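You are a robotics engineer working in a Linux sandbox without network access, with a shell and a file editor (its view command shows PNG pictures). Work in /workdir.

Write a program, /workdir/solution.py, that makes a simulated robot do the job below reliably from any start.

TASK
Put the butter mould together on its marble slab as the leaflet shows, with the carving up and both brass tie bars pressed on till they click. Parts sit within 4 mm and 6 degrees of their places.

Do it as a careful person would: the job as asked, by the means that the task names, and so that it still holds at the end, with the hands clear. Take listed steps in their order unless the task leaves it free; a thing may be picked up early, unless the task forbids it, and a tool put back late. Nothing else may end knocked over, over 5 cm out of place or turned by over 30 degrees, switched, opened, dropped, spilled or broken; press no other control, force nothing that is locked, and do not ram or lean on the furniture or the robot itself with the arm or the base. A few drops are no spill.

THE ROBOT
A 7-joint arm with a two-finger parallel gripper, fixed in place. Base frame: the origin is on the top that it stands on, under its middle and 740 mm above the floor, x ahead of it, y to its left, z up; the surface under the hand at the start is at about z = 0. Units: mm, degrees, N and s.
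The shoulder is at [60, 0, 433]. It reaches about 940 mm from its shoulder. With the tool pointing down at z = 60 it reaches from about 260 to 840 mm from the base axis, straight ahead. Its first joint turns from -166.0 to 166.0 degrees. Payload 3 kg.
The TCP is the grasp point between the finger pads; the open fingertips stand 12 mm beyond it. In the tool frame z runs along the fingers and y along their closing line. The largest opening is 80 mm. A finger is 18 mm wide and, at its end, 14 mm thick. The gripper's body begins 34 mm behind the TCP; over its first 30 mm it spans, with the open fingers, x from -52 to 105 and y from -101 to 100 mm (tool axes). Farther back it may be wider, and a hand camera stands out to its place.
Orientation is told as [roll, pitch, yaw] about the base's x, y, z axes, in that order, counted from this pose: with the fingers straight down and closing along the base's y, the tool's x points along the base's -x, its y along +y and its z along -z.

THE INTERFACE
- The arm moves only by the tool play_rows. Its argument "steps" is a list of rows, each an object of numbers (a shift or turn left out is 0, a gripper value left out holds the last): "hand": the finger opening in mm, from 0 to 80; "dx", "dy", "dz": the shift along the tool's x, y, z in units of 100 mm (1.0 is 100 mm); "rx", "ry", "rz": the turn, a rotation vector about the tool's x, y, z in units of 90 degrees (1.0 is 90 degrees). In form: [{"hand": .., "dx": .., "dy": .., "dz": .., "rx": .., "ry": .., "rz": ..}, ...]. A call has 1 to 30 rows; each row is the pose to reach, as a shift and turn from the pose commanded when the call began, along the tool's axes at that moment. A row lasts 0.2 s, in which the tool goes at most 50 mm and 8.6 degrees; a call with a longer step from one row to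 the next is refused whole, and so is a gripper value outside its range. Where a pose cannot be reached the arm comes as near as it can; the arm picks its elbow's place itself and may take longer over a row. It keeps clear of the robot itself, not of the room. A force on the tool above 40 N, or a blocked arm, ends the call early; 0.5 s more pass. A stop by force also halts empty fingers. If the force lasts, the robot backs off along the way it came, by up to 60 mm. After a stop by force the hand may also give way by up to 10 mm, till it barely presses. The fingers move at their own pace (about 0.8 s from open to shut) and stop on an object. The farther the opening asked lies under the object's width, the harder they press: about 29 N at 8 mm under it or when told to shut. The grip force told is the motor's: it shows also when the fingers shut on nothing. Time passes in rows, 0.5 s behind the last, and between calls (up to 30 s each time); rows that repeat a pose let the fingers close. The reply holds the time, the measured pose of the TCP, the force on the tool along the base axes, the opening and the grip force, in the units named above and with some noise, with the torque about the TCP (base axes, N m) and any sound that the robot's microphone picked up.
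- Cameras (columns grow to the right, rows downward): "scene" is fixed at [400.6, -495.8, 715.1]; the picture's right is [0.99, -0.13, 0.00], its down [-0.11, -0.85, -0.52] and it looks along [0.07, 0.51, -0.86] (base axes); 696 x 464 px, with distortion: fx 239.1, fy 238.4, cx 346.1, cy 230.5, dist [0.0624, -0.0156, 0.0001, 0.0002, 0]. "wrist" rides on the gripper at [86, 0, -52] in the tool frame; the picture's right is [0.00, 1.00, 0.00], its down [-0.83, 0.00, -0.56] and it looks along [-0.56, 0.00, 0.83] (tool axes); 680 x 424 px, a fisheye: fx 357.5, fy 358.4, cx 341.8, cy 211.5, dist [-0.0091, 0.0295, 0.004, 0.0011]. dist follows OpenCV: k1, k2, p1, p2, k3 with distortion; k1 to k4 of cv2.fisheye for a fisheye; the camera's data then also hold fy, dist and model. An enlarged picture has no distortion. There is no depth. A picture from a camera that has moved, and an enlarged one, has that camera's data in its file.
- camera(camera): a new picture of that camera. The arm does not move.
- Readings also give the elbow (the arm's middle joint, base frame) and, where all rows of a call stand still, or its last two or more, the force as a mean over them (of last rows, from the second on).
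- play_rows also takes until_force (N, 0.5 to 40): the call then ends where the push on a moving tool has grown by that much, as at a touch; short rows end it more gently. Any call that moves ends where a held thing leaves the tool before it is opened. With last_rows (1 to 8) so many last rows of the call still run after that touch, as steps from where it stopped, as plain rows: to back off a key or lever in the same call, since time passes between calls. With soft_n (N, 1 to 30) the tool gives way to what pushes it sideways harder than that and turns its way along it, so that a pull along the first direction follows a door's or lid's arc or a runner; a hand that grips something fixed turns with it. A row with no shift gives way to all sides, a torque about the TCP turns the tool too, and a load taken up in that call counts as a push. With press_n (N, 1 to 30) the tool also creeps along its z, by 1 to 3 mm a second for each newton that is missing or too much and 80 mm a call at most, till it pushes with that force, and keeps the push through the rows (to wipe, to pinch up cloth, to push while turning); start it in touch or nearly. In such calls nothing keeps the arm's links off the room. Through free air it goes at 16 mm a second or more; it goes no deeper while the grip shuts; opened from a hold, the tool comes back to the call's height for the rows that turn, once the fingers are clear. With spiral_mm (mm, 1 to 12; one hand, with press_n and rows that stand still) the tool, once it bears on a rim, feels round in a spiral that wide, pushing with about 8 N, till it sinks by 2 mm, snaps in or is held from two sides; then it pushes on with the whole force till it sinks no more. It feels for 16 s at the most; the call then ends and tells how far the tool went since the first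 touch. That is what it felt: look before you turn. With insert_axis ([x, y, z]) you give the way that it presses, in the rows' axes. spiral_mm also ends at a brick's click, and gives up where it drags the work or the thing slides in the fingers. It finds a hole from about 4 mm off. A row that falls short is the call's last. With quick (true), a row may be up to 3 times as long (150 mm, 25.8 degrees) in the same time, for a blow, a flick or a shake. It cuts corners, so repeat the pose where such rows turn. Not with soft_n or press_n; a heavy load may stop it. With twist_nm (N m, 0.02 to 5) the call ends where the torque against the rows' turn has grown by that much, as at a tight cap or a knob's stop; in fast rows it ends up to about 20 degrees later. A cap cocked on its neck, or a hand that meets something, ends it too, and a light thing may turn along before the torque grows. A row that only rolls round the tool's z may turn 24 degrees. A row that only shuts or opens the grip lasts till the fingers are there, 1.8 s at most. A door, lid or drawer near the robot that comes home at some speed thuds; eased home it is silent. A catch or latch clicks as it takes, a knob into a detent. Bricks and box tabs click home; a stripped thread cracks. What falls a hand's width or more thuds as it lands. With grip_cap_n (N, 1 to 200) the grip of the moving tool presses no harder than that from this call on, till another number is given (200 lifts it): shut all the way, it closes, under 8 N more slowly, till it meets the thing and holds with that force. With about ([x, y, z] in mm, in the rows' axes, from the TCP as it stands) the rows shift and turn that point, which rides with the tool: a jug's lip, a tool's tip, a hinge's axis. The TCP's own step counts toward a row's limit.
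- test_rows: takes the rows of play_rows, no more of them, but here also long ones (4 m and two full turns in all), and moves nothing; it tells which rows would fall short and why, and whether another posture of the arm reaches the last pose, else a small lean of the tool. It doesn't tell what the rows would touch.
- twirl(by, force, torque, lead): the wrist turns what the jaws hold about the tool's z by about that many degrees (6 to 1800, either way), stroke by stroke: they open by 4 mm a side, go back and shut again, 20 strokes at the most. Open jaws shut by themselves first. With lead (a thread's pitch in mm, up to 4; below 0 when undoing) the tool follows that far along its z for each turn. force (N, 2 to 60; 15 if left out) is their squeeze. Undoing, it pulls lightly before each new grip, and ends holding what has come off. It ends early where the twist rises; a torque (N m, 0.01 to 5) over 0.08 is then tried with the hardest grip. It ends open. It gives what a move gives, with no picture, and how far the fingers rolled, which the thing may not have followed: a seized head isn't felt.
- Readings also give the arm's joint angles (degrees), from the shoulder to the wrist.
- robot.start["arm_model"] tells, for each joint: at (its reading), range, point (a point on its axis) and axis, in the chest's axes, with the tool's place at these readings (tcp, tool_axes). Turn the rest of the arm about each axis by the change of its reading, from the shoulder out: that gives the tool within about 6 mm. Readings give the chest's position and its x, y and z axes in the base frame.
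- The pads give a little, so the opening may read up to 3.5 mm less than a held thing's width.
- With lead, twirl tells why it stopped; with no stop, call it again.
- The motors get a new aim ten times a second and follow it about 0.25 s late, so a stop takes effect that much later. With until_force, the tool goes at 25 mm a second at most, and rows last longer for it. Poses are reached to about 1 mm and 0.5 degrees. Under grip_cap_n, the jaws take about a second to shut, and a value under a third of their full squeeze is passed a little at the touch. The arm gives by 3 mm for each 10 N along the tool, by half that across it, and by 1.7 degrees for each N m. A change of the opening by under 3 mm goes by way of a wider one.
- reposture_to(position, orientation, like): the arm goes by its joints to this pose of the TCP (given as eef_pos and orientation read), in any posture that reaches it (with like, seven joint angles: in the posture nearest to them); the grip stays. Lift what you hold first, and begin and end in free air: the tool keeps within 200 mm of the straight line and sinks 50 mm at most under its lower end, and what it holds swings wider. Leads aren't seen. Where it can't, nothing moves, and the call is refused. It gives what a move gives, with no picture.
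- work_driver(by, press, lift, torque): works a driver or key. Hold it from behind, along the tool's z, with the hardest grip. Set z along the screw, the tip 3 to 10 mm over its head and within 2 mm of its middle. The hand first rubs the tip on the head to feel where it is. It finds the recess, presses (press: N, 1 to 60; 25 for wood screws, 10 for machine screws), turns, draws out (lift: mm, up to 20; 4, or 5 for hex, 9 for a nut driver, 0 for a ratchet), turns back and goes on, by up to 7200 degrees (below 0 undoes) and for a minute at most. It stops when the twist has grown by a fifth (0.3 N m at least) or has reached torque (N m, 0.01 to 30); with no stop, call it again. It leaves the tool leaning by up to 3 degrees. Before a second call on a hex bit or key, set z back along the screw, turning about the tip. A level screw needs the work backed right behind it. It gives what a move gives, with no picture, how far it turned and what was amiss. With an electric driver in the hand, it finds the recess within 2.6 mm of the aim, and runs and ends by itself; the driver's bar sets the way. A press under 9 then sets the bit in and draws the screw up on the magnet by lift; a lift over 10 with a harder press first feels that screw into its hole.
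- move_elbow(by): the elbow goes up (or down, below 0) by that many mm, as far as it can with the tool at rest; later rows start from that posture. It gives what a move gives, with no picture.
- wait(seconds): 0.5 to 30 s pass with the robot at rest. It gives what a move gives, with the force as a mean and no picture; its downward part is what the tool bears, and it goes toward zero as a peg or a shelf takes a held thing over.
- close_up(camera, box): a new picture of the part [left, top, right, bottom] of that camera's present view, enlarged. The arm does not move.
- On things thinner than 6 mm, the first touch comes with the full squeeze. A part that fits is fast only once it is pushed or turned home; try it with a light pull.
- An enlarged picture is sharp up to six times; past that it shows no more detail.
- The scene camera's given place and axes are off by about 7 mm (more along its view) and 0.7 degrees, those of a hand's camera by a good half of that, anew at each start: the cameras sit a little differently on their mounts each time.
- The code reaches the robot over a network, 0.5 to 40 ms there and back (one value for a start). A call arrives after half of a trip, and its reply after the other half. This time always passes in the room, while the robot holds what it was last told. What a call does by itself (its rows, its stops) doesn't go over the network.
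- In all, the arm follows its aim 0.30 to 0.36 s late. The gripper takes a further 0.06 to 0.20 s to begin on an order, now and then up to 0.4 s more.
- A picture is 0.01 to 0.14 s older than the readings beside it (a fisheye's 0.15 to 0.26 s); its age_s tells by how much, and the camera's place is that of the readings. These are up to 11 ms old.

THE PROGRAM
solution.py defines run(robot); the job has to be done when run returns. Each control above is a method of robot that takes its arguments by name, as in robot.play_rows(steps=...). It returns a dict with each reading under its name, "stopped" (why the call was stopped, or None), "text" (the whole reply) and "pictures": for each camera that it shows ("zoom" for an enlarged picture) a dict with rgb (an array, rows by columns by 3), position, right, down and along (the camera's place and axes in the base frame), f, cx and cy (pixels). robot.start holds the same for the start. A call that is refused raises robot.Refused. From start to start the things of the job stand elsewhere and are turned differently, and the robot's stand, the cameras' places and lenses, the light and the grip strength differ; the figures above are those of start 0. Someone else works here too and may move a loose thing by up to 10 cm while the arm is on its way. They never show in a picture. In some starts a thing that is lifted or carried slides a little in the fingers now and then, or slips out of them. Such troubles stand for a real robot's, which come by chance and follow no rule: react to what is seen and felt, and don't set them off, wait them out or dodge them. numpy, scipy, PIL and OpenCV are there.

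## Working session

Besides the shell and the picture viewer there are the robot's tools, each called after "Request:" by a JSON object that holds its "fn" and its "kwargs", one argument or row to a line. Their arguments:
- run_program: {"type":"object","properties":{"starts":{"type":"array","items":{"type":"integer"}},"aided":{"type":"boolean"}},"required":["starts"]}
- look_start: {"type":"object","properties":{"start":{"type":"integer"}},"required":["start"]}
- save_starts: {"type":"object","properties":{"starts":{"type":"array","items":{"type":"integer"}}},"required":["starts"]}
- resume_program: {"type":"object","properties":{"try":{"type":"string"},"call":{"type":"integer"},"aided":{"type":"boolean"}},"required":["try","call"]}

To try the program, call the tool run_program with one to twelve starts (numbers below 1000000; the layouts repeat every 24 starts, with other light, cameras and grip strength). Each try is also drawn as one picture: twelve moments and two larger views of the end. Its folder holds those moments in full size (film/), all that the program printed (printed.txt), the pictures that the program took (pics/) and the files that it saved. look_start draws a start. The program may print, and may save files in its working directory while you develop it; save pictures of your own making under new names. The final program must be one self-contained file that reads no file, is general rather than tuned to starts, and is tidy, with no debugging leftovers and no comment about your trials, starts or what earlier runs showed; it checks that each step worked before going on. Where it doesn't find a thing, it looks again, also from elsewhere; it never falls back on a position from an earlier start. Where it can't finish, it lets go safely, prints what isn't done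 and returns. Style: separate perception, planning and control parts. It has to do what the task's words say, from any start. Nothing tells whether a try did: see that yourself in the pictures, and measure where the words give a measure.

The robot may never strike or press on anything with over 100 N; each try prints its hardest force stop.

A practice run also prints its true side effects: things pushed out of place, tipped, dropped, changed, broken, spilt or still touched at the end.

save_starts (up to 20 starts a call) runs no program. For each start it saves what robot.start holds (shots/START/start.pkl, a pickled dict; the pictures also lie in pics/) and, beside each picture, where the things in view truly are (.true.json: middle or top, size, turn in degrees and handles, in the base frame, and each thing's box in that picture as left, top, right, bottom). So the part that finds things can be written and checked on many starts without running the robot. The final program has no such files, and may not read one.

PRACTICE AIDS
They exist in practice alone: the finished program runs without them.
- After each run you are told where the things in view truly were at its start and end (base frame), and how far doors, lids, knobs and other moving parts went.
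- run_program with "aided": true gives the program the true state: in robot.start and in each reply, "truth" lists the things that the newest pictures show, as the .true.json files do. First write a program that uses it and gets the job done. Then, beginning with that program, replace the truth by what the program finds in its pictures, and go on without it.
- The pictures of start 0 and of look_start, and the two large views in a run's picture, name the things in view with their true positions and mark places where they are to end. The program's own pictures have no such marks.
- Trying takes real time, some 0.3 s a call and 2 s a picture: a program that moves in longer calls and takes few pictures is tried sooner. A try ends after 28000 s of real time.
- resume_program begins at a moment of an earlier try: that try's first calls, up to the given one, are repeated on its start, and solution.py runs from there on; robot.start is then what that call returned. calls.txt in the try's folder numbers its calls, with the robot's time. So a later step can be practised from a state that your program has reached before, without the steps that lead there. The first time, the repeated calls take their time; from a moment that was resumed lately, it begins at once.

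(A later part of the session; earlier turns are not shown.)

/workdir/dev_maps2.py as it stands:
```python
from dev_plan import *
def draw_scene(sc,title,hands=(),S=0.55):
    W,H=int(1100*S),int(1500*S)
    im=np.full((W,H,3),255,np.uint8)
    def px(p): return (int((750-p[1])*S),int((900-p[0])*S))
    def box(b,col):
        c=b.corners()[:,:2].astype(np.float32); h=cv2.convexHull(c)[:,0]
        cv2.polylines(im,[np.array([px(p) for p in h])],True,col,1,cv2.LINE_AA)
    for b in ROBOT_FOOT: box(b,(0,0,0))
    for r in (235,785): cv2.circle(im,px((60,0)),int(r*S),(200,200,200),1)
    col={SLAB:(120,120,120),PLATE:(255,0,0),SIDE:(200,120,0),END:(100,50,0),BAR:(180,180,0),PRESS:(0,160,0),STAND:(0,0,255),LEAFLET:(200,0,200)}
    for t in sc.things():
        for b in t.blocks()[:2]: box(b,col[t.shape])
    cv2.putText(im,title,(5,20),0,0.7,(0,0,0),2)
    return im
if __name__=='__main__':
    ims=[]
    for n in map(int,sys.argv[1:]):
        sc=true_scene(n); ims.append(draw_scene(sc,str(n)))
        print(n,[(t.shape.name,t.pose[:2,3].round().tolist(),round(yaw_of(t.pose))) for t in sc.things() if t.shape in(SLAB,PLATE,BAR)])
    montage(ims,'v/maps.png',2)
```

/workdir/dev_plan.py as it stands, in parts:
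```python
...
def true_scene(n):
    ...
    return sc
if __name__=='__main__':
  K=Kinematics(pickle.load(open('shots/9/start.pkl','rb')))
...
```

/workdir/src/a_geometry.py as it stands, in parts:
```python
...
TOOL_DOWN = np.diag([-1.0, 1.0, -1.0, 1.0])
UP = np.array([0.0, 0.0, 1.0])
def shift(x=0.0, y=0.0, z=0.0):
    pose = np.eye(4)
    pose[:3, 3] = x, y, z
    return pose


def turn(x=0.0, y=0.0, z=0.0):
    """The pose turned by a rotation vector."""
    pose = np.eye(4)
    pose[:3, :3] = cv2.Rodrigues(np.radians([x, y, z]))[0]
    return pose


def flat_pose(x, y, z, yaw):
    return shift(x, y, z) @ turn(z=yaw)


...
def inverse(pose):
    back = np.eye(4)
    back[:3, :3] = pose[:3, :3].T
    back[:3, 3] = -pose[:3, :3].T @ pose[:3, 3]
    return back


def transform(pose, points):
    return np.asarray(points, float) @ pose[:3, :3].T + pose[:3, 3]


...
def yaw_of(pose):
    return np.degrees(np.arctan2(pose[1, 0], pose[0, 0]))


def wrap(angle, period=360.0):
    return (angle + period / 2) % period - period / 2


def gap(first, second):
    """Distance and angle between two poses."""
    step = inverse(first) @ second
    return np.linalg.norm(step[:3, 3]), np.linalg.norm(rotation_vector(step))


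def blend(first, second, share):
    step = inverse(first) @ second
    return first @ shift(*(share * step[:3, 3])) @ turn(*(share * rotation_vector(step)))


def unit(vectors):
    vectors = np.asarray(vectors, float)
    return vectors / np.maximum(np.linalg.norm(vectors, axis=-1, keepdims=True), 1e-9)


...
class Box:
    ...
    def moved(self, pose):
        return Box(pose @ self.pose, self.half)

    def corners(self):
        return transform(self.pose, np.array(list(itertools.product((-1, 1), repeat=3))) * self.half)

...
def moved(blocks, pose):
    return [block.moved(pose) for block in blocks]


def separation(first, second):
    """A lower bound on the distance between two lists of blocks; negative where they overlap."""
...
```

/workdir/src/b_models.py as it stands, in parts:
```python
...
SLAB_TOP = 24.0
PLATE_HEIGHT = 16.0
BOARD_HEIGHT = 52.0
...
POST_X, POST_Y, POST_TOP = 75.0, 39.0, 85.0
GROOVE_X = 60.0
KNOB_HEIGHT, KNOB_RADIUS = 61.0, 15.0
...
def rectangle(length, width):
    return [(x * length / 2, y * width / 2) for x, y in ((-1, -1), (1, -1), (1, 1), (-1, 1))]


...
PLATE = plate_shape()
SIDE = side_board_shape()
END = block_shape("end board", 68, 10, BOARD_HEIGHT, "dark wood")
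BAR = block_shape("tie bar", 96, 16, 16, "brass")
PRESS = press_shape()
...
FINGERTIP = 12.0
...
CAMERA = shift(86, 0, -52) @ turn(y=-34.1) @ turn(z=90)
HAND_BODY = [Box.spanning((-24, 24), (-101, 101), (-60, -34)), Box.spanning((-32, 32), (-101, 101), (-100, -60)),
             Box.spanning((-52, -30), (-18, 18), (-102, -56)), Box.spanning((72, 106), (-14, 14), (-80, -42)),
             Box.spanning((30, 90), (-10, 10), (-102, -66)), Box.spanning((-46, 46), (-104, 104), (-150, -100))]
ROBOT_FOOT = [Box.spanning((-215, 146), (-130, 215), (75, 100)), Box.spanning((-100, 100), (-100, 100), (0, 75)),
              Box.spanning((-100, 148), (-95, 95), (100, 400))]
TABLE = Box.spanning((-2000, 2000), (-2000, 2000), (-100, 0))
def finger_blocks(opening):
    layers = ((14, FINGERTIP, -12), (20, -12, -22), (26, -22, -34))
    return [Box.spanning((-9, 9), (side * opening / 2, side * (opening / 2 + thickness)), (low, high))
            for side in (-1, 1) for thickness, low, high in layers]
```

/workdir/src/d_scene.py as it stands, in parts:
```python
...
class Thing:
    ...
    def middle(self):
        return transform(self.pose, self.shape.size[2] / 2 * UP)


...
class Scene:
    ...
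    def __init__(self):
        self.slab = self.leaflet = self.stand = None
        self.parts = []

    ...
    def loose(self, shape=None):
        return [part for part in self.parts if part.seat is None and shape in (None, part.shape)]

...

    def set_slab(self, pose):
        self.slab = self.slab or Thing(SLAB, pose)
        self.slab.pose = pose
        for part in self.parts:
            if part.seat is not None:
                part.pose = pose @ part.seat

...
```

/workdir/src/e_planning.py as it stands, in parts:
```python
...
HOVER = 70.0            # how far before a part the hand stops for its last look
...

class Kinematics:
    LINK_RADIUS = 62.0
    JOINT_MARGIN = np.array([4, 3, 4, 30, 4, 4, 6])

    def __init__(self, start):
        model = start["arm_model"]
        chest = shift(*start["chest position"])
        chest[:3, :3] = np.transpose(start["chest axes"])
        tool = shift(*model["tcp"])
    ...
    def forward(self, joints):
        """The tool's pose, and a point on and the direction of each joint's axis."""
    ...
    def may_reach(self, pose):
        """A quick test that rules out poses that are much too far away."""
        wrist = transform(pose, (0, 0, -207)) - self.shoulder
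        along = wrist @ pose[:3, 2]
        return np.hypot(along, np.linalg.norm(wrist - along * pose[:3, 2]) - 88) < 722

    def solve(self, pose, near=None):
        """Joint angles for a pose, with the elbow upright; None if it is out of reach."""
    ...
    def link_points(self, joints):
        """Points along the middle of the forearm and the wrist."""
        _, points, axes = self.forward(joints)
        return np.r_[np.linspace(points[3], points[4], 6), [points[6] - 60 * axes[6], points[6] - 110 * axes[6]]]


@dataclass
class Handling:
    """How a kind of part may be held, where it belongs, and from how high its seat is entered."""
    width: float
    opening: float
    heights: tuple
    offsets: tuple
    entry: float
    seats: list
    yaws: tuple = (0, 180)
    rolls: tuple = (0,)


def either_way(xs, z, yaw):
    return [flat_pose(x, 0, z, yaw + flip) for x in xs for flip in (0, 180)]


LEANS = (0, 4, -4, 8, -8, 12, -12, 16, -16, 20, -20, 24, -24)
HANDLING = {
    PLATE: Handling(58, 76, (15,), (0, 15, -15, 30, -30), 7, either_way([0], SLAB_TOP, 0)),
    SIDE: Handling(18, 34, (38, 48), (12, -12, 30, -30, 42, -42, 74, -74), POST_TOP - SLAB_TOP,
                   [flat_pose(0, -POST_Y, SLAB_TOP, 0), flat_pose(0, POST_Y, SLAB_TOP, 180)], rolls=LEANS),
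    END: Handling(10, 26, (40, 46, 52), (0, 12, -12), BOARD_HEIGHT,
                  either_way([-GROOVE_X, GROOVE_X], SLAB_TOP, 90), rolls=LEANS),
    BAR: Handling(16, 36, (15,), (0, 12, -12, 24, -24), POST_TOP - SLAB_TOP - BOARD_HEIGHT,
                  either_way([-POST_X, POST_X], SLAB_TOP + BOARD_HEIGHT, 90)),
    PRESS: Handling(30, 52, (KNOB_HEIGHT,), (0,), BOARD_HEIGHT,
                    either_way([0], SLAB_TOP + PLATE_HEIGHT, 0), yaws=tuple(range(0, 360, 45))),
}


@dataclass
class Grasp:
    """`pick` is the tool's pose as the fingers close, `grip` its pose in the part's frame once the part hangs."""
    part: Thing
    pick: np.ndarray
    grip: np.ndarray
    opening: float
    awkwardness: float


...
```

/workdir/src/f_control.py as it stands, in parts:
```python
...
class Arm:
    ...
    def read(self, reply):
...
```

View /workdir/v/looks.png

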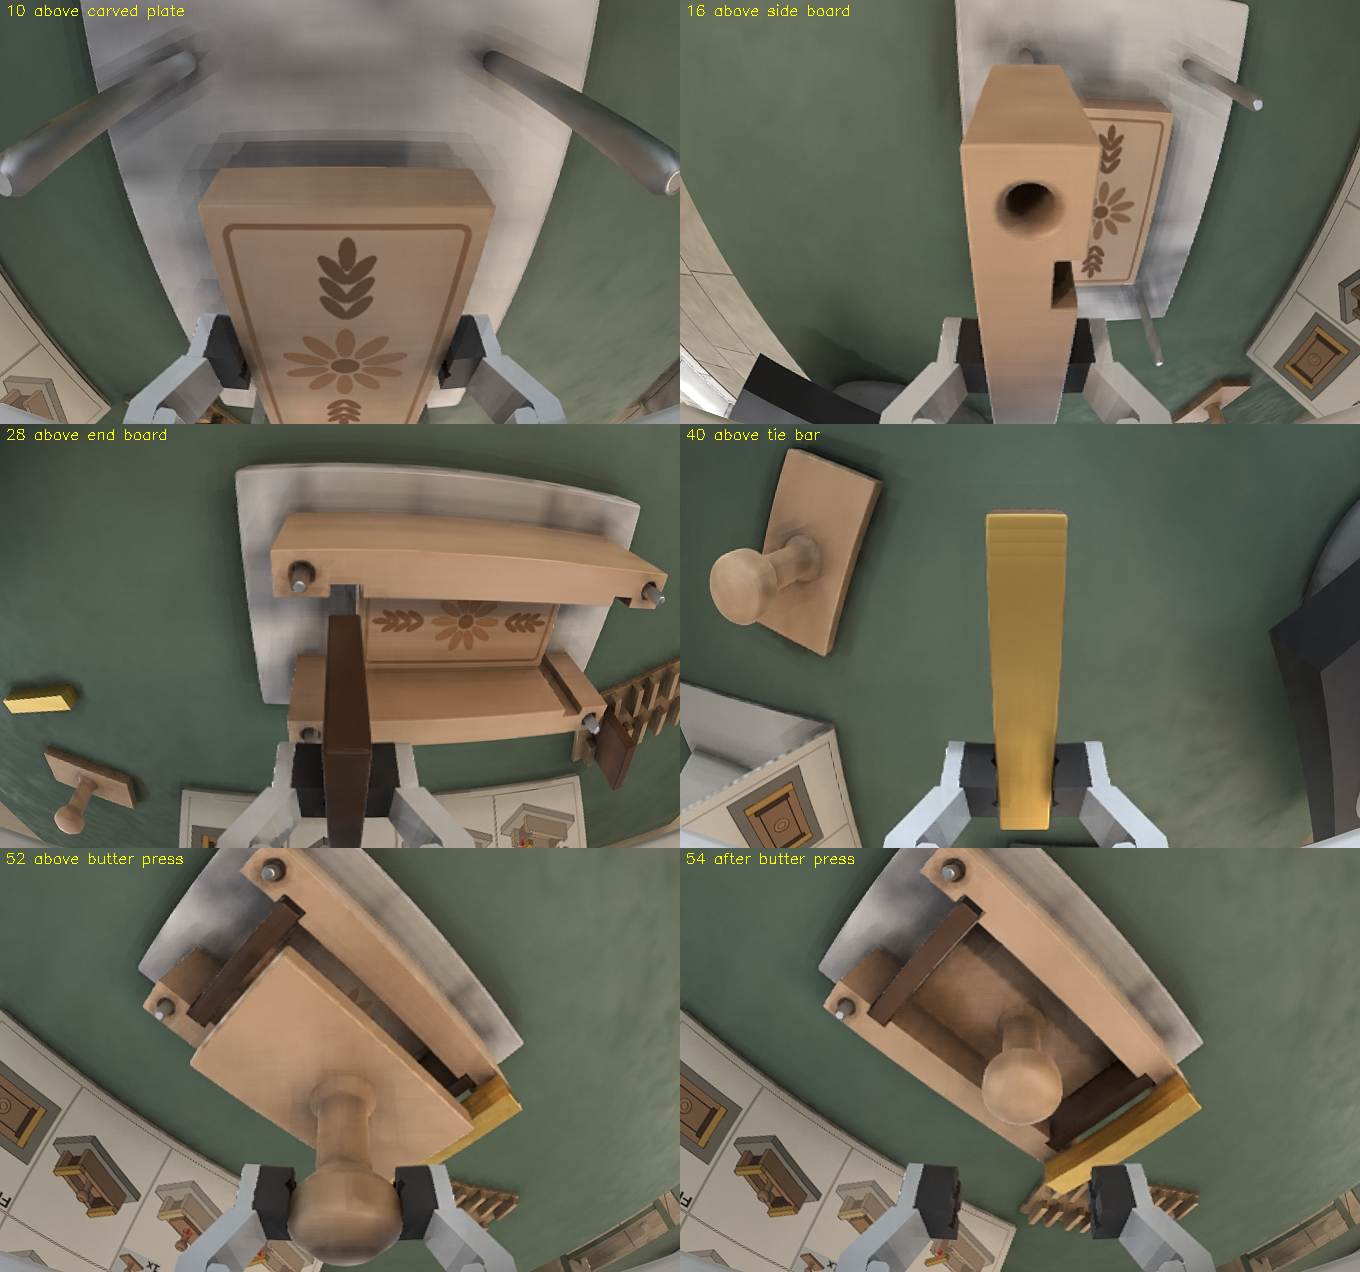

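```bash
cd /workdir; cp -r src src_v1; python - <<'EOF'
s=open('src/e_planning.py').read()
head=s[:s.index('@dataclass\nclass Handling')]
head=head[:head.index('HOVER =')]+'''HOVER = 85.0            # how far before a part the hand stops for its last look
GATE = 6.0              # how far above the entry of its seat a part is lined up
CRUISE = 95.0           # nothing on the table but the leaflet stands as high as this
RELEASE = 10.0          # how much wider than a part the fingers open to let it go


'''+head[head.index('class Kinematics'):]
body='''@dataclass
class Handling:
    """How a kind of part may be held, where it belongs, and from how high its seat is entered.

    The first height and the first offset are the preferred ones; a positive offset is toward the camera's end.
    """
    width: float
    opening: float
    heights: tuple
    offsets: tuple
    entry: float
    seats: list
    yaws: tuple = (0, 180)
    rolls: tuple = (0,)


def either_way(xs, z, yaw):
    return [flat_pose(x, 0, z, yaw + flip) for x in xs for flip in (0, 180)]


PITCHES = (0, 10, -10, 20, -20, 30, -30, 40, -40)
ROLLS = (0, 4, -4, 8, -8, 12, -12, 16, -16, 20, -20, 24, -24)
HANDLING = {
    PLATE: Handling(58, 76, (15,), (0, 15, -15, 30, -30), 7, either_way([0], SLAB_TOP, 0)),
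    SIDE: Handling(18, 36, (38, 48), (12, -12, 30, -30, 42, -42, 74, -74), POST_TOP - SLAB_TOP,
                   [flat_pose(0, -POST_Y, SLAB_TOP, 0), flat_pose(0, POST_Y, SLAB_TOP, 180)], rolls=ROLLS),
    END: Handling(10, 28, (40, 46, 52), (-12, 0, 12), BOARD_HEIGHT,
                  either_way([-GROOVE_X, GROOVE_X], SLAB_TOP, 90), rolls=ROLLS),
    BAR: Handling(16, 36, (15,), (0, 12, -12, 24, -24), POST_TOP - SLAB_TOP - BOARD_HEIGHT,
                  either_way([-POST_X, POST_X], SLAB_TOP + BOARD_HEIGHT, 90)),
    PRESS: Handling(30, 52, (KNOB_HEIGHT,), (0,), BOARD_HEIGHT - PLATE_HEIGHT + BAR.size[2],
                    either_way([0], SLAB_TOP + PLATE_HEIGHT, 0), yaws=tuple(range(0, 360, 45))),
}


@dataclass
class Grasp:
    """`closing` is the tool's pose in the part's frame as the fingers close, `grip` that once the part hangs."""
    part: Thing
    closing: np.ndarray
    grip: np.ndarray
    opening: float
    awkwardness: float

    def pick(self):
        return self.part.pose @ self.closing

    def hover(self):
        return self.pick() @ shift(z=-HOVER)


@dataclass
class Pull:
    """The shut fingertips press on a flat part, at the pose `touch` in its frame, and draw it along by `step`."""
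    part: Thing
    touch: np.ndarray
    step: np.ndarray


def camera_pose(target, distance, yaw, pitch):
    """The tool's pose at which the camera has the target in the part of its picture that the fingers leave free."""
    aim = CAMERA @ turn(x=8) @ shift(z=distance)
    heading = turn(z=yaw) @ turn(y=pitch) @ TOOL_DOWN
    return shift(*target) @ heading @ shift(*-aim[:3, 3])


class Clearance:
    """Tells where the hand, with a given opening and load, can be and go among given obstacles."""

    def __init__(self, kinematics, obstacles, opening, load=()):
        self.kinematics = kinematics
        self.obstacles = obstacles
        self.fingers = finger_blocks(opening)
        self.load = list(load)

    def fits(self, pose, margin):
        fingers, body, solid = moved(self.fingers, pose), moved(HAND_BODY, pose), self.obstacles + ROBOT_FOOT
        return (separation(body, solid + [TABLE]) > margin + 2 and separation(fingers, [TABLE]) > 1
                and separation(fingers + moved(self.load, pose), solid) > margin)

    def links_clear(self, joints):
        points = self.kinematics.link_points(joints)
        return all(block.distance(points).min() > Kinematics.LINK_RADIUS for block in self.obstacles)

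    def posture(self, pose, near=None):
        joints = self.kinematics.solve(pose, near) if self.kinematics.may_reach(pose) else None
        return joints if joints is not None and self.links_clear(joints) else None

    def is_roomy(self, pose, joints):
        """Whether the arm is far enough from its own body to swing into and out of this posture."""
        return joints is not None and joints[3] < 169 and separation(moved(HAND_BODY, pose), ROBOT_FOOT) > 35

    def follow(self, poses, margin, joints=None):
        """The posture after going through these neighbouring poses; None if the hand cannot."""
        if not all(self.kinematics.may_reach(pose) and self.fits(pose, margin) for pose in poses):
            return None
        for pose in poses:
            joints = self.posture(pose, joints)
            if joints is None:
                break
        return joints

    def can_pass(self, poses, margin):
        return self.follow(poses, margin) is not None

    def glide(self, start, end, joints=None):
        """The posture after a straight move; None if the hand cannot make it."""
        distance, angle = gap(start, end)
        shares = np.linspace(0, 1, int(max(distance / 25, angle / 10)) + 2)[1:]
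        return self.follow([blend(start, end, share) for share in shares], 1.0, joints)

    def outward(self, pose):
        return unit((pose[:3, 3] - self.kinematics.shoulder) * (1, 1, 0))

    def landing(self, pose, joints=None):
        """The nearest roomy pose that is a straight move away from this one, and its posture; else None."""
        joints = self.posture(pose) if joints is None else joints
        if self.is_roomy(pose, joints):
            return pose, joints
        moves = itertools.product((0, 25, 50, 80, 110, 150, 200), (0, 25, 50, 90, 140), (0, 40, -40))
        for out, up, swerve in sorted(moves, key=lambda move: move[0] + move[1] + abs(move[2]))[1:]:
            landing = shift(*(out * turn(z=swerve)[:3, :3] @ self.outward(pose) + up * UP)) @ pose
            if self.is_roomy(landing, self.posture(landing, joints)):
                arrival = self.glide(pose, landing, joints)
                if arrival is not None:
                    return landing, arrival
        return None

    def routes(self, start, end):
        """Lists of postures that lead from one posture to another, the lowest way first."""

        def raised(joints, height):
            pose = self.kinematics.forward(joints)[0]
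            if pose[2, 3] < height - 20:
                for out in (0, 50, -50, 100, -100, 150):
                    lifted = shift(*(out * self.outward(pose) + (height - pose[2, 3]) * UP)) @ pose
                    posture = self.posture(lifted, joints)
                    if self.is_roomy(lifted, posture):
                        return [posture]
            return []

        for height in (0, 150, 190, 240, 320, 420, 500):
            postures = [start] + raised(start, height) + raised(end, height) + [end]
            legs = list(zip(postures, postures[1:]))
            if all(self.sweep_clear(first, second) for first, second in legs):
                yield [stop for first, second in legs for stop in self.stops(first, second)]

    @staticmethod
    def stops(first, second):
        """Cuts a long swing into legs, so that the arm keeps to the way that was checked."""
        legs = int(np.ceil(np.abs((second - first) / (55, 45, 60, 65, 80, 70, 170)).max() + 1e-6))
        return list(np.linspace(first, second, legs + 1)[1:])

    def sweep_clear(self, first, second):
        ends = [self.kinematics.forward(joints)[0] for joints in (first, second)]
        count = int(np.abs((second - first) / (2.5, 2.5, 4, 3, 8, 8, 12)).max()) + 2
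        for joints in np.linspace(first, second, count + 1)[1:-1]:
            pose = self.kinematics.forward(joints)[0]
            travelled = min(np.linalg.norm(pose[:3, 3] - end[:3, 3]) for end in ends)
            low = min(block.corners()[:, 2].min() for block in moved(self.fingers + self.load, pose))
            if not (low > min(CRUISE, 0.6 * travelled) and self.links_clear(joints)
                    and self.fits(pose, min(15.0, 0.15 * travelled))):
                return False
        return True

    def viewpoint(self, target, distance, yaws, pitch):
        """A roomy pose that looks at the target about as asked, from one of the headings `yaws`; else None."""
        options = itertools.product(yaws, (0, 25, -25, 50, -50, 90, -90), (0, 15, -15, -30), (1.0, 1.3, 1.7))
        for yaw, swerve, nod, farther in sorted(options, key=lambda o: abs(o[1]) / 2 + abs(o[2]) + 60 * o[3]):
            pose = camera_pose(target, distance * farther, yaw + swerve, pitch + nod)
            low = min(block.corners()[:, 2].min() for block in moved(self.fingers + self.load + HAND_BODY, pose))
            if low > CRUISE + 15 and self.is_roomy(pose, self.follow([pose], 25)):
                return pose
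        return None


class Planner:
    """Chooses grasps, seats and places for the parts."""

    def __init__(self, kinematics, scene):
        self.kinematics = kinematics
        self.scene = scene

    def clearance(self, opening, *without, load=()):
        return Clearance(self.kinematics, self.scene.obstacles(*without), opening, load)

    def wrist_turn(self, pose):
        """How far the last joint is from the middle of its range at this pose of the tool."""
        return abs(wrap(self.kinematics.bearing(pose[:3, 3]) - yaw_of(pose @ TOOL_DOWN) + 45))

    def grasp_options(self, part):
        """All ways of holding a part, the plainest first."""
        handling, options = HANDLING[part.shape], []
        far = np.linalg.norm((part.pose[:3, 3] - self.kinematics.shoulder)[:2]) > 700
        for height, offset, yaw, pitch, roll in itertools.product(
                handling.heights, handling.offsets, handling.yaws, PITCHES, handling.rolls if far else (0,)):
            rise = 9 * abs(np.sin(np.radians(pitch))) * (height < 2 * FINGERTIP)
            centre = turn(z=yaw) @ shift(-offset, 0, height + rise)
            grip = centre @ turn(y=pitch) @ TOOL_DOWN
            awkwardness = (abs(offset - handling.offsets[0]) / 3 + abs(pitch) + 3 * abs(roll)
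                           + height - handling.heights[0] + self.wrist_turn(part.pose @ grip) / 60)
            options.append(Grasp(part, centre @ turn(x=roll) @ turn(y=pitch) @ TOOL_DOWN, grip,
                                 handling.opening + 0.4 * abs(roll), awkwardness))
        return sorted(options, key=lambda grasp: grasp.awkwardness)

    def can_pick(self, grasp, margin=3.0):
        pick = grasp.pick()
        path = [pick, pick @ shift(z=-HOVER / 2), grasp.hover(), shift(z=HOVER) @ pick]
        return self.clearance(grasp.opening, grasp.part).can_pass(path, margin)

    def can_set(self, part, grip, place, entry):
        """Whether a part held so can be lowered to a place, and the hand be drawn away again."""
        path = [shift(z=height) @ place @ grip for height in np.linspace(0, max(entry + GATE, 30), 3)]
        return self.clearance(HANDLING[part.shape].width + RELEASE, part).can_pass(path, 0.5)

    def seat_for(self, part, grip):
        """A free seat that the part can be put into with this grip; None if there is none."""
        handling, slab = HANDLING[part.shape], self.scene.slab.pose
        free = [seat for seat in handling.seats if self.scene.is_free(seat, part.shape)]
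        free.sort(key=lambda seat: (round(np.linalg.norm((slab @ seat)[:2, 3])), self.wrist_turn(slab @ seat @ grip)))
        return next((seat for seat in free if self.can_set(part, grip, slab @ seat, handling.entry)), None)

    def grasp_for_seat(self, part, limit=None):
        """The plainest grasp with which the part can also be put in; None if there is none."""
        return next((grasp for grasp in self.grasp_options(part)[:limit]
                     if self.can_pick(grasp) and self.seat_for(part, grasp.grip) is not None), None)

    def any_grasp(self, part):
        return next((grasp for grasp in self.grasp_options(part) if self.can_pick(grasp)), None)

    def touches(self, part, spots):
        """Poses in a part's frame, the most upright first, with the shut fingertips on spots of its top."""
        clearance = self.clearance(0, part)
        options = itertools.product(spots, PITCHES, range(0, 360, 15))
        poses = [(abs(pitch) + np.linalg.norm(spot) / 4,
                  shift(*spot, part.shape.size[2]) @ turn(z=yaw) @ turn(y=pitch) @ TOOL_DOWN
                  @ shift(9 * np.sign(pitch), 0, -FINGERTIP)) for spot, pitch, yaw in options]
        poses.sort(key=lambda entry: entry[0] + self.wrist_turn(part.pose @ entry[1]) / 30)
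        for _, touch in poses:
            if clearance.can_pass([shift(z=height) @ part.pose @ touch for height in (-3, 40)], 2.0):
                yield touch

    def pull(self, part):
        """The shortest pull that frees a flat part that lies too near something; None if there is none."""
        length, width, _ = part.shape.size
        spots = itertools.product(np.array([0, 0.2, -0.2, 0.36, -0.36]) * length, {0, (width - 28) // 20 * 15 * (width > 28), -((width - 28) // 20 * 15 * (width > 28))})
        touches = list(itertools.islice(self.touches(part, list(spots)), 12))
        clearance, start = self.clearance(0, part), part.pose
        for distance, heading in itertools.product((30, 50, 75, 100, 130, 165) if touches else (), range(0, 360, 20)):
            step = shift(*(distance * turn(z=heading)[:3, 0]))
            sweep = [blend(start, step @ start, share) for share in np.linspace(0.2, 1.05, 6)]
            if not (self.scene.is_table(part.shape, step @ start)
                    and min(separation(moved(part.shape.blocks, pose), clearance.obstacles) for pose in sweep) > 8):
                continue
            part.pose = blend(start, step @ start, 0.85)
            freed = self.grasp_for_seat(part, limit=24) is not None
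            part.pose = start
            for touch in touches if freed else ():
                if clearance.can_pass([pose @ touch for pose in sweep] + [shift(z=40) @ step @ start @ touch], 2.0):
                    return Pull(part, touch, step)
        return None

    def way_to_take(self, part):
        """A grasp or a pull that gets a part nearer to being built in; None if there is none."""
        move = self.grasp_for_seat(part) or self.any_grasp(part)
        return self.pull(part) if move is None and part.shape in (PLATE, BAR) else move

    def blocker(self, part):
        """The grasp of a neighbour that has to be put aside before the part can be taken; None if none helps."""
        everything = self.scene.parts
        near = sorted((other for other in self.scene.loose() if other is not part),
                      key=lambda other: np.linalg.norm(other.middle() - part.middle()))[:3]
        for group in (group for size in (1, 2, 3) for group in itertools.combinations(near, size)):
            self.scene.parts = [other for other in everything if other not in group]
            helps = self.way_to_take(part) is not None
            self.scene.parts = everything
            grasp = next(filter(None, map(self.any_grasp, group)), None) if helps else None
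            if grasp is not None:
                return grasp
        return None

    def parking(self, part, grip, away_from=None):
        """A free, roomy place on the table where a held part can be put down; None if there is none."""
        obstacles = self.scene.obstacles(part) + ROBOT_FOOT
        spots = [self.kinematics.shoulder * (1, 1, 0) + radius * turn(z=bearing)[:3, 0]
                 for radius in range(330, 700, 45) for bearing in range(-110, 111, 6)]
        for spot in sorted(spots, key=lambda spot: np.linalg.norm(spot[:2] - part.pose[:2, 3])):
            if away_from is not None and np.linalg.norm(spot - away_from) < 260:
                continue
            for swing in (0, 45, -45, 90):
                place = flat_pose(*spot, yaw_of(part.pose) + swing)
                if (self.scene.is_table(part.shape, place) and separation(moved(part.shape.blocks, place), obstacles) > 45
                        and self.can_set(part, grip, place, HOVER)):
                    return place
        return None

    def survey_poses(self, twist):
        """Two arcs of high views over the whole table; a different `twist` looks from elsewhere."""
        arcs = ((380, 32, (-75, -25, 25, 75)), (470, 8, (88, 53, 18, -18, -53, -88)))
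        for radius, pitch, bearings in arcs:
            for bearing in np.array(bearings) + twist:
                eye = self.kinematics.shoulder * (1, 1, 0) + radius * turn(z=bearing)[:3, 0] + 500 * UP
                yield shift(*eye) @ turn(z=bearing + 2 * twist) @ turn(y=pitch) @ TOOL_DOWN @ shift(*-CAMERA[:3, 3])
'''
open('src/e_planning.py','w').write(head+body)
s=open('src/d_scene.py').read()
s=s.replace('''    def set_slab(self, pose):''','''    def is_free(self, seat, shape):
        return not any(part.shape is shape and part.seat is not None and np.allclose(part.seat[:3, 3], seat[:3, 3])
                       for part in self.parts)

    def is_table(self, shape, pose):
        """Whether a part would lie well inside the table's edges."""
        return self.table is None or self.table.covers(transform(pose, np.c_[rectangle(*shape.size[:2]), np.zeros(4)]))

    def set_slab(self, pose):''')
s=s.replace("self.slab = self.leaflet = self.stand = None","self.slab = self.leaflet = self.stand = self.table = None")
open('src/d_scene.py','w').write(s)
EOF
python - <<'EOF'
s=open('/workdir/dev_plan.py').read()
s=s[:s.index("if __name__")]+'''
def plan_layout(n,K):
    sc=true_scene(n); P=Planner(K,sc); out=[]; t0=time.time()
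    def reach(pose,opening,part=None,load=()):
        C=P.clearance(opening,part,load=load); l=C.landing(pose); return l
    for shape in (PLATE,SIDE,SIDE,END,END,BAR,BAR,PRESS):
        if not sc.loose(shape): out.append('--'); continue
        note=''; g=None
        for k in range(6):
            gs=[g for g in map(P.grasp_for_seat,sc.loose(shape)) if g]
            if gs: g=min(gs,key=lambda g:g.awkwardness); break
            part=sc.loose(shape)[0]; m=P.way_to_take(part); away=None
            if m is None: m=P.blocker(part); away=part.pose[:3,3]
            if m is None: break
            if isinstance(m,Pull):
                note+='[pull %d lean %d at %s%s]'%(np.linalg.norm(m.step[:3,3]),np.degrees(np.arccos(-m.touch[2,2])),transform(m.touch,(0,0,12))[:2].round(),'' if reach(shift(z=40)@part.pose@m.touch,0) else '!!landing'); part.pose=m.step@part.pose
            else:
                pl=P.parking(m.part,m.grip,away); note+='[park %s %s]'%(m.part.shape.name,None if pl is None else pl[:2,3].round())
                if pl is None: break
                m.part.pose=pl
        if not g: out.append('!!FAIL '+shape.name+note); part=sc.loose(shape)[0]; part.seat=[s for s in HANDLING[shape].seats if sc.is_free(s,shape)][0]; sc.set_slab(sc.slab.pose); continue
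        seat=P.seat_for(g.part,g.grip); H=HANDLING[shape]
        load=moved(shape.blocks,inverse(g.grip))
        l1=reach(g.hover(),g.opening); l2=reach(shift(z=HOVER)@g.pick(),H.width,g.part,load)
        l3=reach(shift(z=H.entry+GATE)@sc.slab.pose@seat@g.grip,H.width,g.part,load)
        if any(l is None for l in(l1,l2,l3)): note+='!!landing%s'%[l is not None for l in(l1,l2,l3)]
        elif next(P.clearance(H.width,g.part,load=load).routes(l2[1],l3[1]),None) is None: note+='!!route'
        pitch=np.degrees(np.arcsin(g.grip[0,2])); roll=gap(g.grip,g.closing)[1]
        out.append(note+('ok' if g.awkwardness<4 else '%s(o%d h%d p%d r%d%s)'%(shape.name[:4],round(g.grip[0,3]),g.grip[2,3],round(pitch),round(roll),'S' if roll>1 and g.part.pose[2,3]>3 else '')))
        g.part.seat=seat; sc.set_slab(sc.slab.pose)
    return '%d %s %.0fs '%(n,'' if sc.leaflet else 'noleaf',time.time()-t0)+' '.join(out)
K=Kinematics(pickle.load(open('shots/9/start.pkl','rb')))
def _f(n): return plan_layout(n,K)
if __name__=='__main__':
    from multiprocessing import Pool
    with Pool(2) as p:
        for r in p.imap(_f,list(map(int,sys.argv[1:])) if sys.argv[1:] else range(24)): print(r,flush=True)
'''
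open('/workdir/dev_plan.py','w').write(s)
EOF
export OMP_NUM_THREADS=1 OPENBLAS_NUM_THREADS=1; time python dev_plan.py
```

```text
0  4s carv(o-15 h16 p10 r0) ok side(o-12 h38 p-10 r0) ok ok ok tie (o24 h15 p0 r0) butt(o0 h61 p-7 r0)
1  28s [park butter press [ 320. -203.]][pull 50 lean 10 at [31. 11.]]carv(o0 h16 p-10 r0) ok ok ok end (o-12 h52 p10 r0) ok [park tie bar [480. -15.]]!!routetie (o-24 h16 p10 r0) ok
2  7s ok ok side(o30 h48 p0 r12S) ok end (o-12 h52 p0 r0) ok tie (o-12 h15 p0 r0) ok
3  3s ok ok side(o-12 h48 p0 r0) ok end (o12 h52 p0 r0) tie (o0 h16 p-10 r0) tie (o24 h16 p-10 r0) ok
4  5s carv(o-15 h19 p-30 r0) ok side(o12 h38 p10 r0) ok ok ok tie (o0 h16 p-10 r0) butt(o0 h61 p10 r0)
5 noleaf 5s carv(o0 h18 p20 r0) ok side(o-12 h38 p0 r8) ok ok ok tie (o24 h18 p-20 r0) ok
6  9s !!routeok ok side(o12 h38 p-20 r0) ok end (o-12 h40 p10 r0) ok tie (o24 h19 p-30 r0) butt(o0 h61 p10 r0)
7  6s !!routecarv(o-30 h16 p10 r0) ok side(o74 h38 p0 r0) ok ok ok ok ok
8 noleaf 5s ok ok side(o30 h38 p-10 r8S) ok end (o12 h46 p0 r0) ok ok ok
9  4s ok ok ok ok ok tie (o-24 h15 p0 r0) tie (o-24 h16 p10 r0) ok
10  25s [park tie bar [ 370. -113.]][pull 75 lean 29 at [22.  7.]]carv(o0 h16 p-10 r0) ok side(o30 h38 p0 r0) ok end (o-12 h52 p0 r0) ok tie (o0 h16 p-10 r0) ok
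11  25s [park tie bar [347. 241.]][pull 75 lean 19 at [-37.  23.]]carv(o0 h16 p10 r0) ok side(o74 h38 p0 r24S) ok ok ok tie (o-24 h15 p0 r0) ok
12  6s carv(o-30 h16 p10 r0) ok side(o42 h38 p0 r8) ok end (o-12 h40 p10 r0) ok tie (o12 h16 p-10 r0) ok
13 noleaf 5s ok ok side(o42 h38 p0 r0) ok ok ok tie (o12 h16 p-10 r0) ok
14  8s [park carved plate [377.  91.]]ok ok side(o12 h38 p0 r8) ok ok tie (o-24 h16 p10 r0) [pull 50 lean 0 at [0. 0.]]ok butt(o0 h61 p7 r0)
15  5s ok ok ok ok end (o-12 h40 p10 r0) ok tie (o24 h16 p-10 r0) ok
16  4s ok ok ok ok ok tie (o0 h16 p10 r0) tie (o-24 h20 p40 r0) ok
17  3s carv(o-30 h16 p10 r0) ok ok ok end (o-12 h46 p0 r0) ok tie (o-12 h16 p10 r0) ok
18 noleaf 6s carv(o-15 h15 p0 r0) side(o30 h38 p0 r0) side(o74 h38 p-10 r4S) ok ok ok tie (o24 h18 p-20 r0) ok
19  23s [park butter press [ 301. -287.]][pull 75 lean 19 at [28.  9.]]carv(o0 h16 p10 r0) ok ok ok ok ok tie (o-24 h18 p20 r0) ok
20  11s [park carved plate [ -20. -320.]]!!routeok ok side(o12 h38 p10 r0) ok end (o12 h40 p-20 r0) ok tie (o0 h18 p-20 r0) butt(o0 h61 p0 r0)
21  8s [pull 29 lean 0 at [0. 0.]]ok ok side(o74 h38 p0 r8S) ok ok tie (o0 h16 p10 r0) tie (o-24 h20 p40 r0) ok
22  5s carv(o-15 h16 p10 r0) ok side(o-74 h38 p10 r0) ok end (o-12 h52 p0 r0) ok tie (o0 h16 p-10 r0) ok
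23 noleaf 7s carv(o-15 h15 p0 r0) ok side(o-12 h48 p0 r0) ok end (o-12 h46 p0 r0) ok tie (o0 h19 p30 r0) ok
real	1m55.954s
user	3m27.468s
sys	0m7.676s
```

```bash
cd /workdir; cat > dev_route.py <<'EOF'
from dev_plan import *
for n in (6,7):
    sc=true_scene(n); P=Planner(K,sc); shape=PLATE; H=HANDLING[shape]
    g=P.grasp_for_seat(sc.loose(shape)[0]); seat=P.seat_for(g.part,g.grip); load=moved(shape.blocks,inverse(g.grip))
    C=P.clearance(H.width,g.part,load=load)
    l2=C.landing(shift(z=HOVER)@g.pick()); l3=C.landing(shift(z=H.entry+GATE)@sc.slab.pose@seat@g.grip)
    print(l2[0][:3,3],l2[1],l3[0][:3,3],l3[1])
EOF
python dev_route.py
```

```text
[ 371. -286.  100.] [-42.61  26.13   0.   148.02  -0.02   5.85 -43.59] [347. -46.  52.] [ -9.14  33.85   0.   164.39   0.01 -18.24  41.86]
[289.24  63.64 101.56] [  2.26  18.01   0.   165.37 -81.09   8.87  19.61] [385.73 161.63  53.56] [  40.97   36.68    0.    152.18   41.57  -14.75 -143.83]
```

```bash
cd /workdir; python - <<'EOF'
s=open('src/e_planning.py').read()
old=s[s.index('    def landing(self'):s.index('    def routes(self')]
new='''    def lowest(self, pose):
        return min(block.corners()[:, 2].min() for block in moved(self.fingers + self.load + HAND_BODY, pose))

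    def way_out(self, pose, joints=None):
        """The corners of a short way from a pose to a roomy one above the things, and the posture there; else None."""
        joints = self.posture(pose) if joints is None else joints
        rise = max(CRUISE - self.lowest(pose), 0)
        if joints is None or (rise < 3 and self.is_roomy(pose, joints)):
            return None if joints is None else ([], joints)
        moves = itertools.product((0, 25, 50, 80, 110, 150, 200, -40, -90), (0, 40, 90), (0, 40, -40))
        for out, up, swerve in sorted(moves, key=lambda move: np.abs(move).sum()):
            end = shift(*(out * turn(z=swerve)[:3, :3] @ self.outward(pose) + (rise + up) * UP)) @ pose
            if self.is_roomy(end, self.posture(end, joints)):
                for corner in (shift(z=share * rise) @ pose for share in (1.0, 0.6, 0.0)):
                    arrival = self.glide([pose, corner, end], joints)
                    if arrival is not None:
                        return [corner, end], arrival
        return None

'''
s=s.replace(old,new)
old=s[s.index('    def glide(self, start'):s.index('    def outward(self')]
new='''    def glide(self, corners, joints=None):
        """The posture after straight moves from corner to corner; None if the hand cannot make them."""
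        poses = []
        for start, end in zip(corners, corners[1:]):
            distance, angle = gap(start, end)
            shares = np.linspace(0, 1, int(np.ceil(max(distance / 20, angle / 10))) + 1)[1:]
            poses += [blend(start, end, share) for share in shares]
        return self.follow(poses, 0.5, joints)

'''
s=s.replace(old,new)
s=s.replace('''            low = min(block.corners()[:, 2].min() for block in moved(self.fingers + self.load, pose))
            if not (low > min(CRUISE, 0.6 * travelled) and self.links_clear(joints)
                    and self.fits(pose, min(15.0, 0.15 * travelled))):
''','''            if not (self.lowest(pose) > CRUISE - 5 and self.links_clear(joints)
                    and self.fits(pose, min(15.0, 0.15 * travelled))):
''')
s=s.replace('''            low = min(block.corners()[:, 2].min() for block in moved(self.fingers + self.load + HAND_BODY, pose))
            if low > CRUISE + 15 and''','''            if self.lowest(pose) > CRUISE + 15 and''')
s=s.replace("CRUISE = 95.0           # nothing on the table but the leaflet stands as high as this","CRUISE = 100.0          # no loose thing on the table stands as high as this")
open('src/e_planning.py','w').write(s)
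s=open('dev_plan.py').read().replace("C.landing(pose)","C.way_out(pose)")
open('dev_plan.py','w').write(s)
EOF
export OMP_NUM_THREADS=1 OPENBLAS_NUM_THREADS=1; time python dev_plan.py | grep '!!'
```

```text
1  24s [park butter press [ 320. -203.]][pull 50 lean 10 at [31. 11.]]carv(o0 h16 p-10 r0) ok ok ok end (o-12 h52 p10 r0) ok [park tie bar [480. -15.]]!!routetie (o-24 h16 p10 r0) ok
7  8s !!landing[True, True, False]carv(o-30 h16 p10 r0) ok side(o74 h38 p0 r0) ok ok ok ok ok
15  6s ok ok ok ok end (o-12 h40 p10 r0) ok !!landing[True, False, True]tie (o24 h16 p-10 r0) ok
real	1m45.984s
user	3m25.368s
sys	0m1.346s
```

```bash
cd /workdir; cat > dev_route.py <<'EOF'
from dev_plan import *
def why(C,pose,near=None):
    fingers, body = moved(C.fingers, pose), moved(HAND_BODY, pose); ob=C.obstacles
    q=K.solve(pose,near)
    return 'body/ob %.0f body/foot %.0f body/table %.0f fing %.0f'%(separation(body,ob),separation(body,ROBOT_FOOT),separation(body,[TABLE]),separation(fingers+moved(C.load,pose),ob+ROBOT_FOOT))+' q %s'%(None if q is None else q.round())
sc=true_scene(7); P=Planner(K,sc); shape=PLATE; H=HANDLING[shape]
g=P.grasp_for_seat(sc.loose(shape)[0]); seat=P.seat_for(g.part,g.grip); load=moved(shape.blocks,inverse(g.grip))
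C=P.clearance(H.width,g.part,load=load); pose=shift(z=H.entry+GATE)@sc.slab.pose@seat@g.grip
for z in (0,20,40,63,80): print(z,why(C,shift(z=z)@pose))
sc=true_scene(15); P=Planner(K,sc); shape=BAR; H=HANDLING[shape]
for part in sc.loose(BAR):
  g=P.grasp_for_seat(part); load=moved(shape.blocks,inverse(g.grip))
  C=P.clearance(H.width,g.part,load=load); pose=shift(z=HOVER)@g.pick(); print(pose[:3,3])
  for z in (0,15):
    for o in (0,25,50,110,200): print(z,o,why(C,shift(*(z*UP+o*C.outward(pose)))@pose))
EOF
python dev_route.py; python dev_maps2.py 15 7
```

```text
0 body/ob 12 body/foot 119 body/table 83 fing 13 q [  41.   37.    0.  152.   42.  -15. -144.]
20 body/ob 18 body/foot 119 body/table 103 fing 18 q [  44.   33.    0.  152.   56.  -12. -156.]
40 body/ob 38 body/foot 119 body/table 123 fing 18 q [ 17.  26.   0. 148. -89.   8. -38.]
63 body/ob 61 body/foot 119 body/table 146 fing 18 q [ 17.  20.   0. 152. -79.   8. -48.]
80 body/ob 78 body/foot 119 body/table 163 fing 32 q [ 18.  16.   0. 155. -71.   9. -56.]
[431.  20. 100.]
0 0 body/ob 60 body/foot 180 body/table 134 fing 71 q [  3.  23.   0. 157.  -0.   0. -38.]
0 25 body/ob 60 body/foot 205 body/table 134 fing 61 q [  3.  25.   0. 152.  -0.   3. -38.]
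0 50 body/ob 60 body/foot 230 body/table 134 fing 61 q [  3.  26.   0. 148.  -0.   6. -38.]
0 110 body/ob 49 body/foot 290 body/table 134 fing 52 q [  3.  30.   0. 137.  -0.  12. -38.]
0 200 body/ob 5 body/foot 380 body/table 134 fing 51 q [  3.  38.   0. 119.  -0.  23. -38.]
15 0 body/ob 75 body/foot 180 body/table 149 fing 76 q [  3.  20.   0. 158.  -0.   2. -38.]
15 25 body/ob 75 body/foot 205 body/table 149 fing 76 q [  3.  21.   0. 153.  -0.   5. -38.]
15 50 body/ob 75 body/foot 230 body/table 149 fing 68 q [  3.  23.   0. 149.  -0.   8. -38.]
15 110 body/ob 60 body/foot 290 body/table 149 fing 52 q [  3.  28.   0. 138.  -0.  14. -38.]
15 200 body/ob 13 body/foot 380 body/table 149 fing 59 q [  3.  36.   0. 120.  -0.  24. -38.]
[305.64 -49.17 101.56]
0 0 body/ob 115 body/foot 60 body/table 131 fing 71 q None
0 25 body/ob 115 body/foot 84 body/table 131 fing 69 q [-12.  17.   0. 167.  -4.   5.   2.]
0 50 body/ob 110 body/foot 109 body/table 131 fing 69 q [-12.  18.   0. 163.  -2.   8.   0.]
0 110 body/ob 74 body/foot 167 body/table 131 fing 69 q [-11.  22.   0. 153.  -1.  15.  -0.]
0 200 body/ob 57 body/foot 256 body/table 131 fing 11 q [-11.  28.   0. 137.  -1.  25.  -1.]
15 0 body/ob 130 body/foot 60 body/table 146 fing 84 q [-13.  12.   0. 172.  -4.   6.   2.]
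15 25 body/ob 130 body/foot 84 body/table 146 fing 84 q [-12.  13.   0. 168.  -2.   8.   0.]
15 50 body/ob 113 body/foot 109 body/table 146 fing 84 q [-12.  15.   0. 164.  -1.  11.  -0.]
15 110 body/ob 82 body/foot 167 body/table 146 fing 76 q [-11.  19.   0. 154.  -1.  17.  -1.]
15 200 body/ob 72 body/foot 256 body/table 146 fing 26 q [-11.  26.   0. 138.  -1.  26.  -1.]
15 [('marble slab', [576.0, 201.0], -134), ('carved plate', [363.0, 175.0], -129), ('tie bar', [431.0, 20.0], -139), ('tie bar', [282.0, -45.0], -10)]
7 [('marble slab', [410.0, 144.0], -36), ('carved plate', [252.0, 30.0], -116), ('tie bar', [277.0, -237.0], -21), ('tie bar', [97.0, -314.0], -33)]
```

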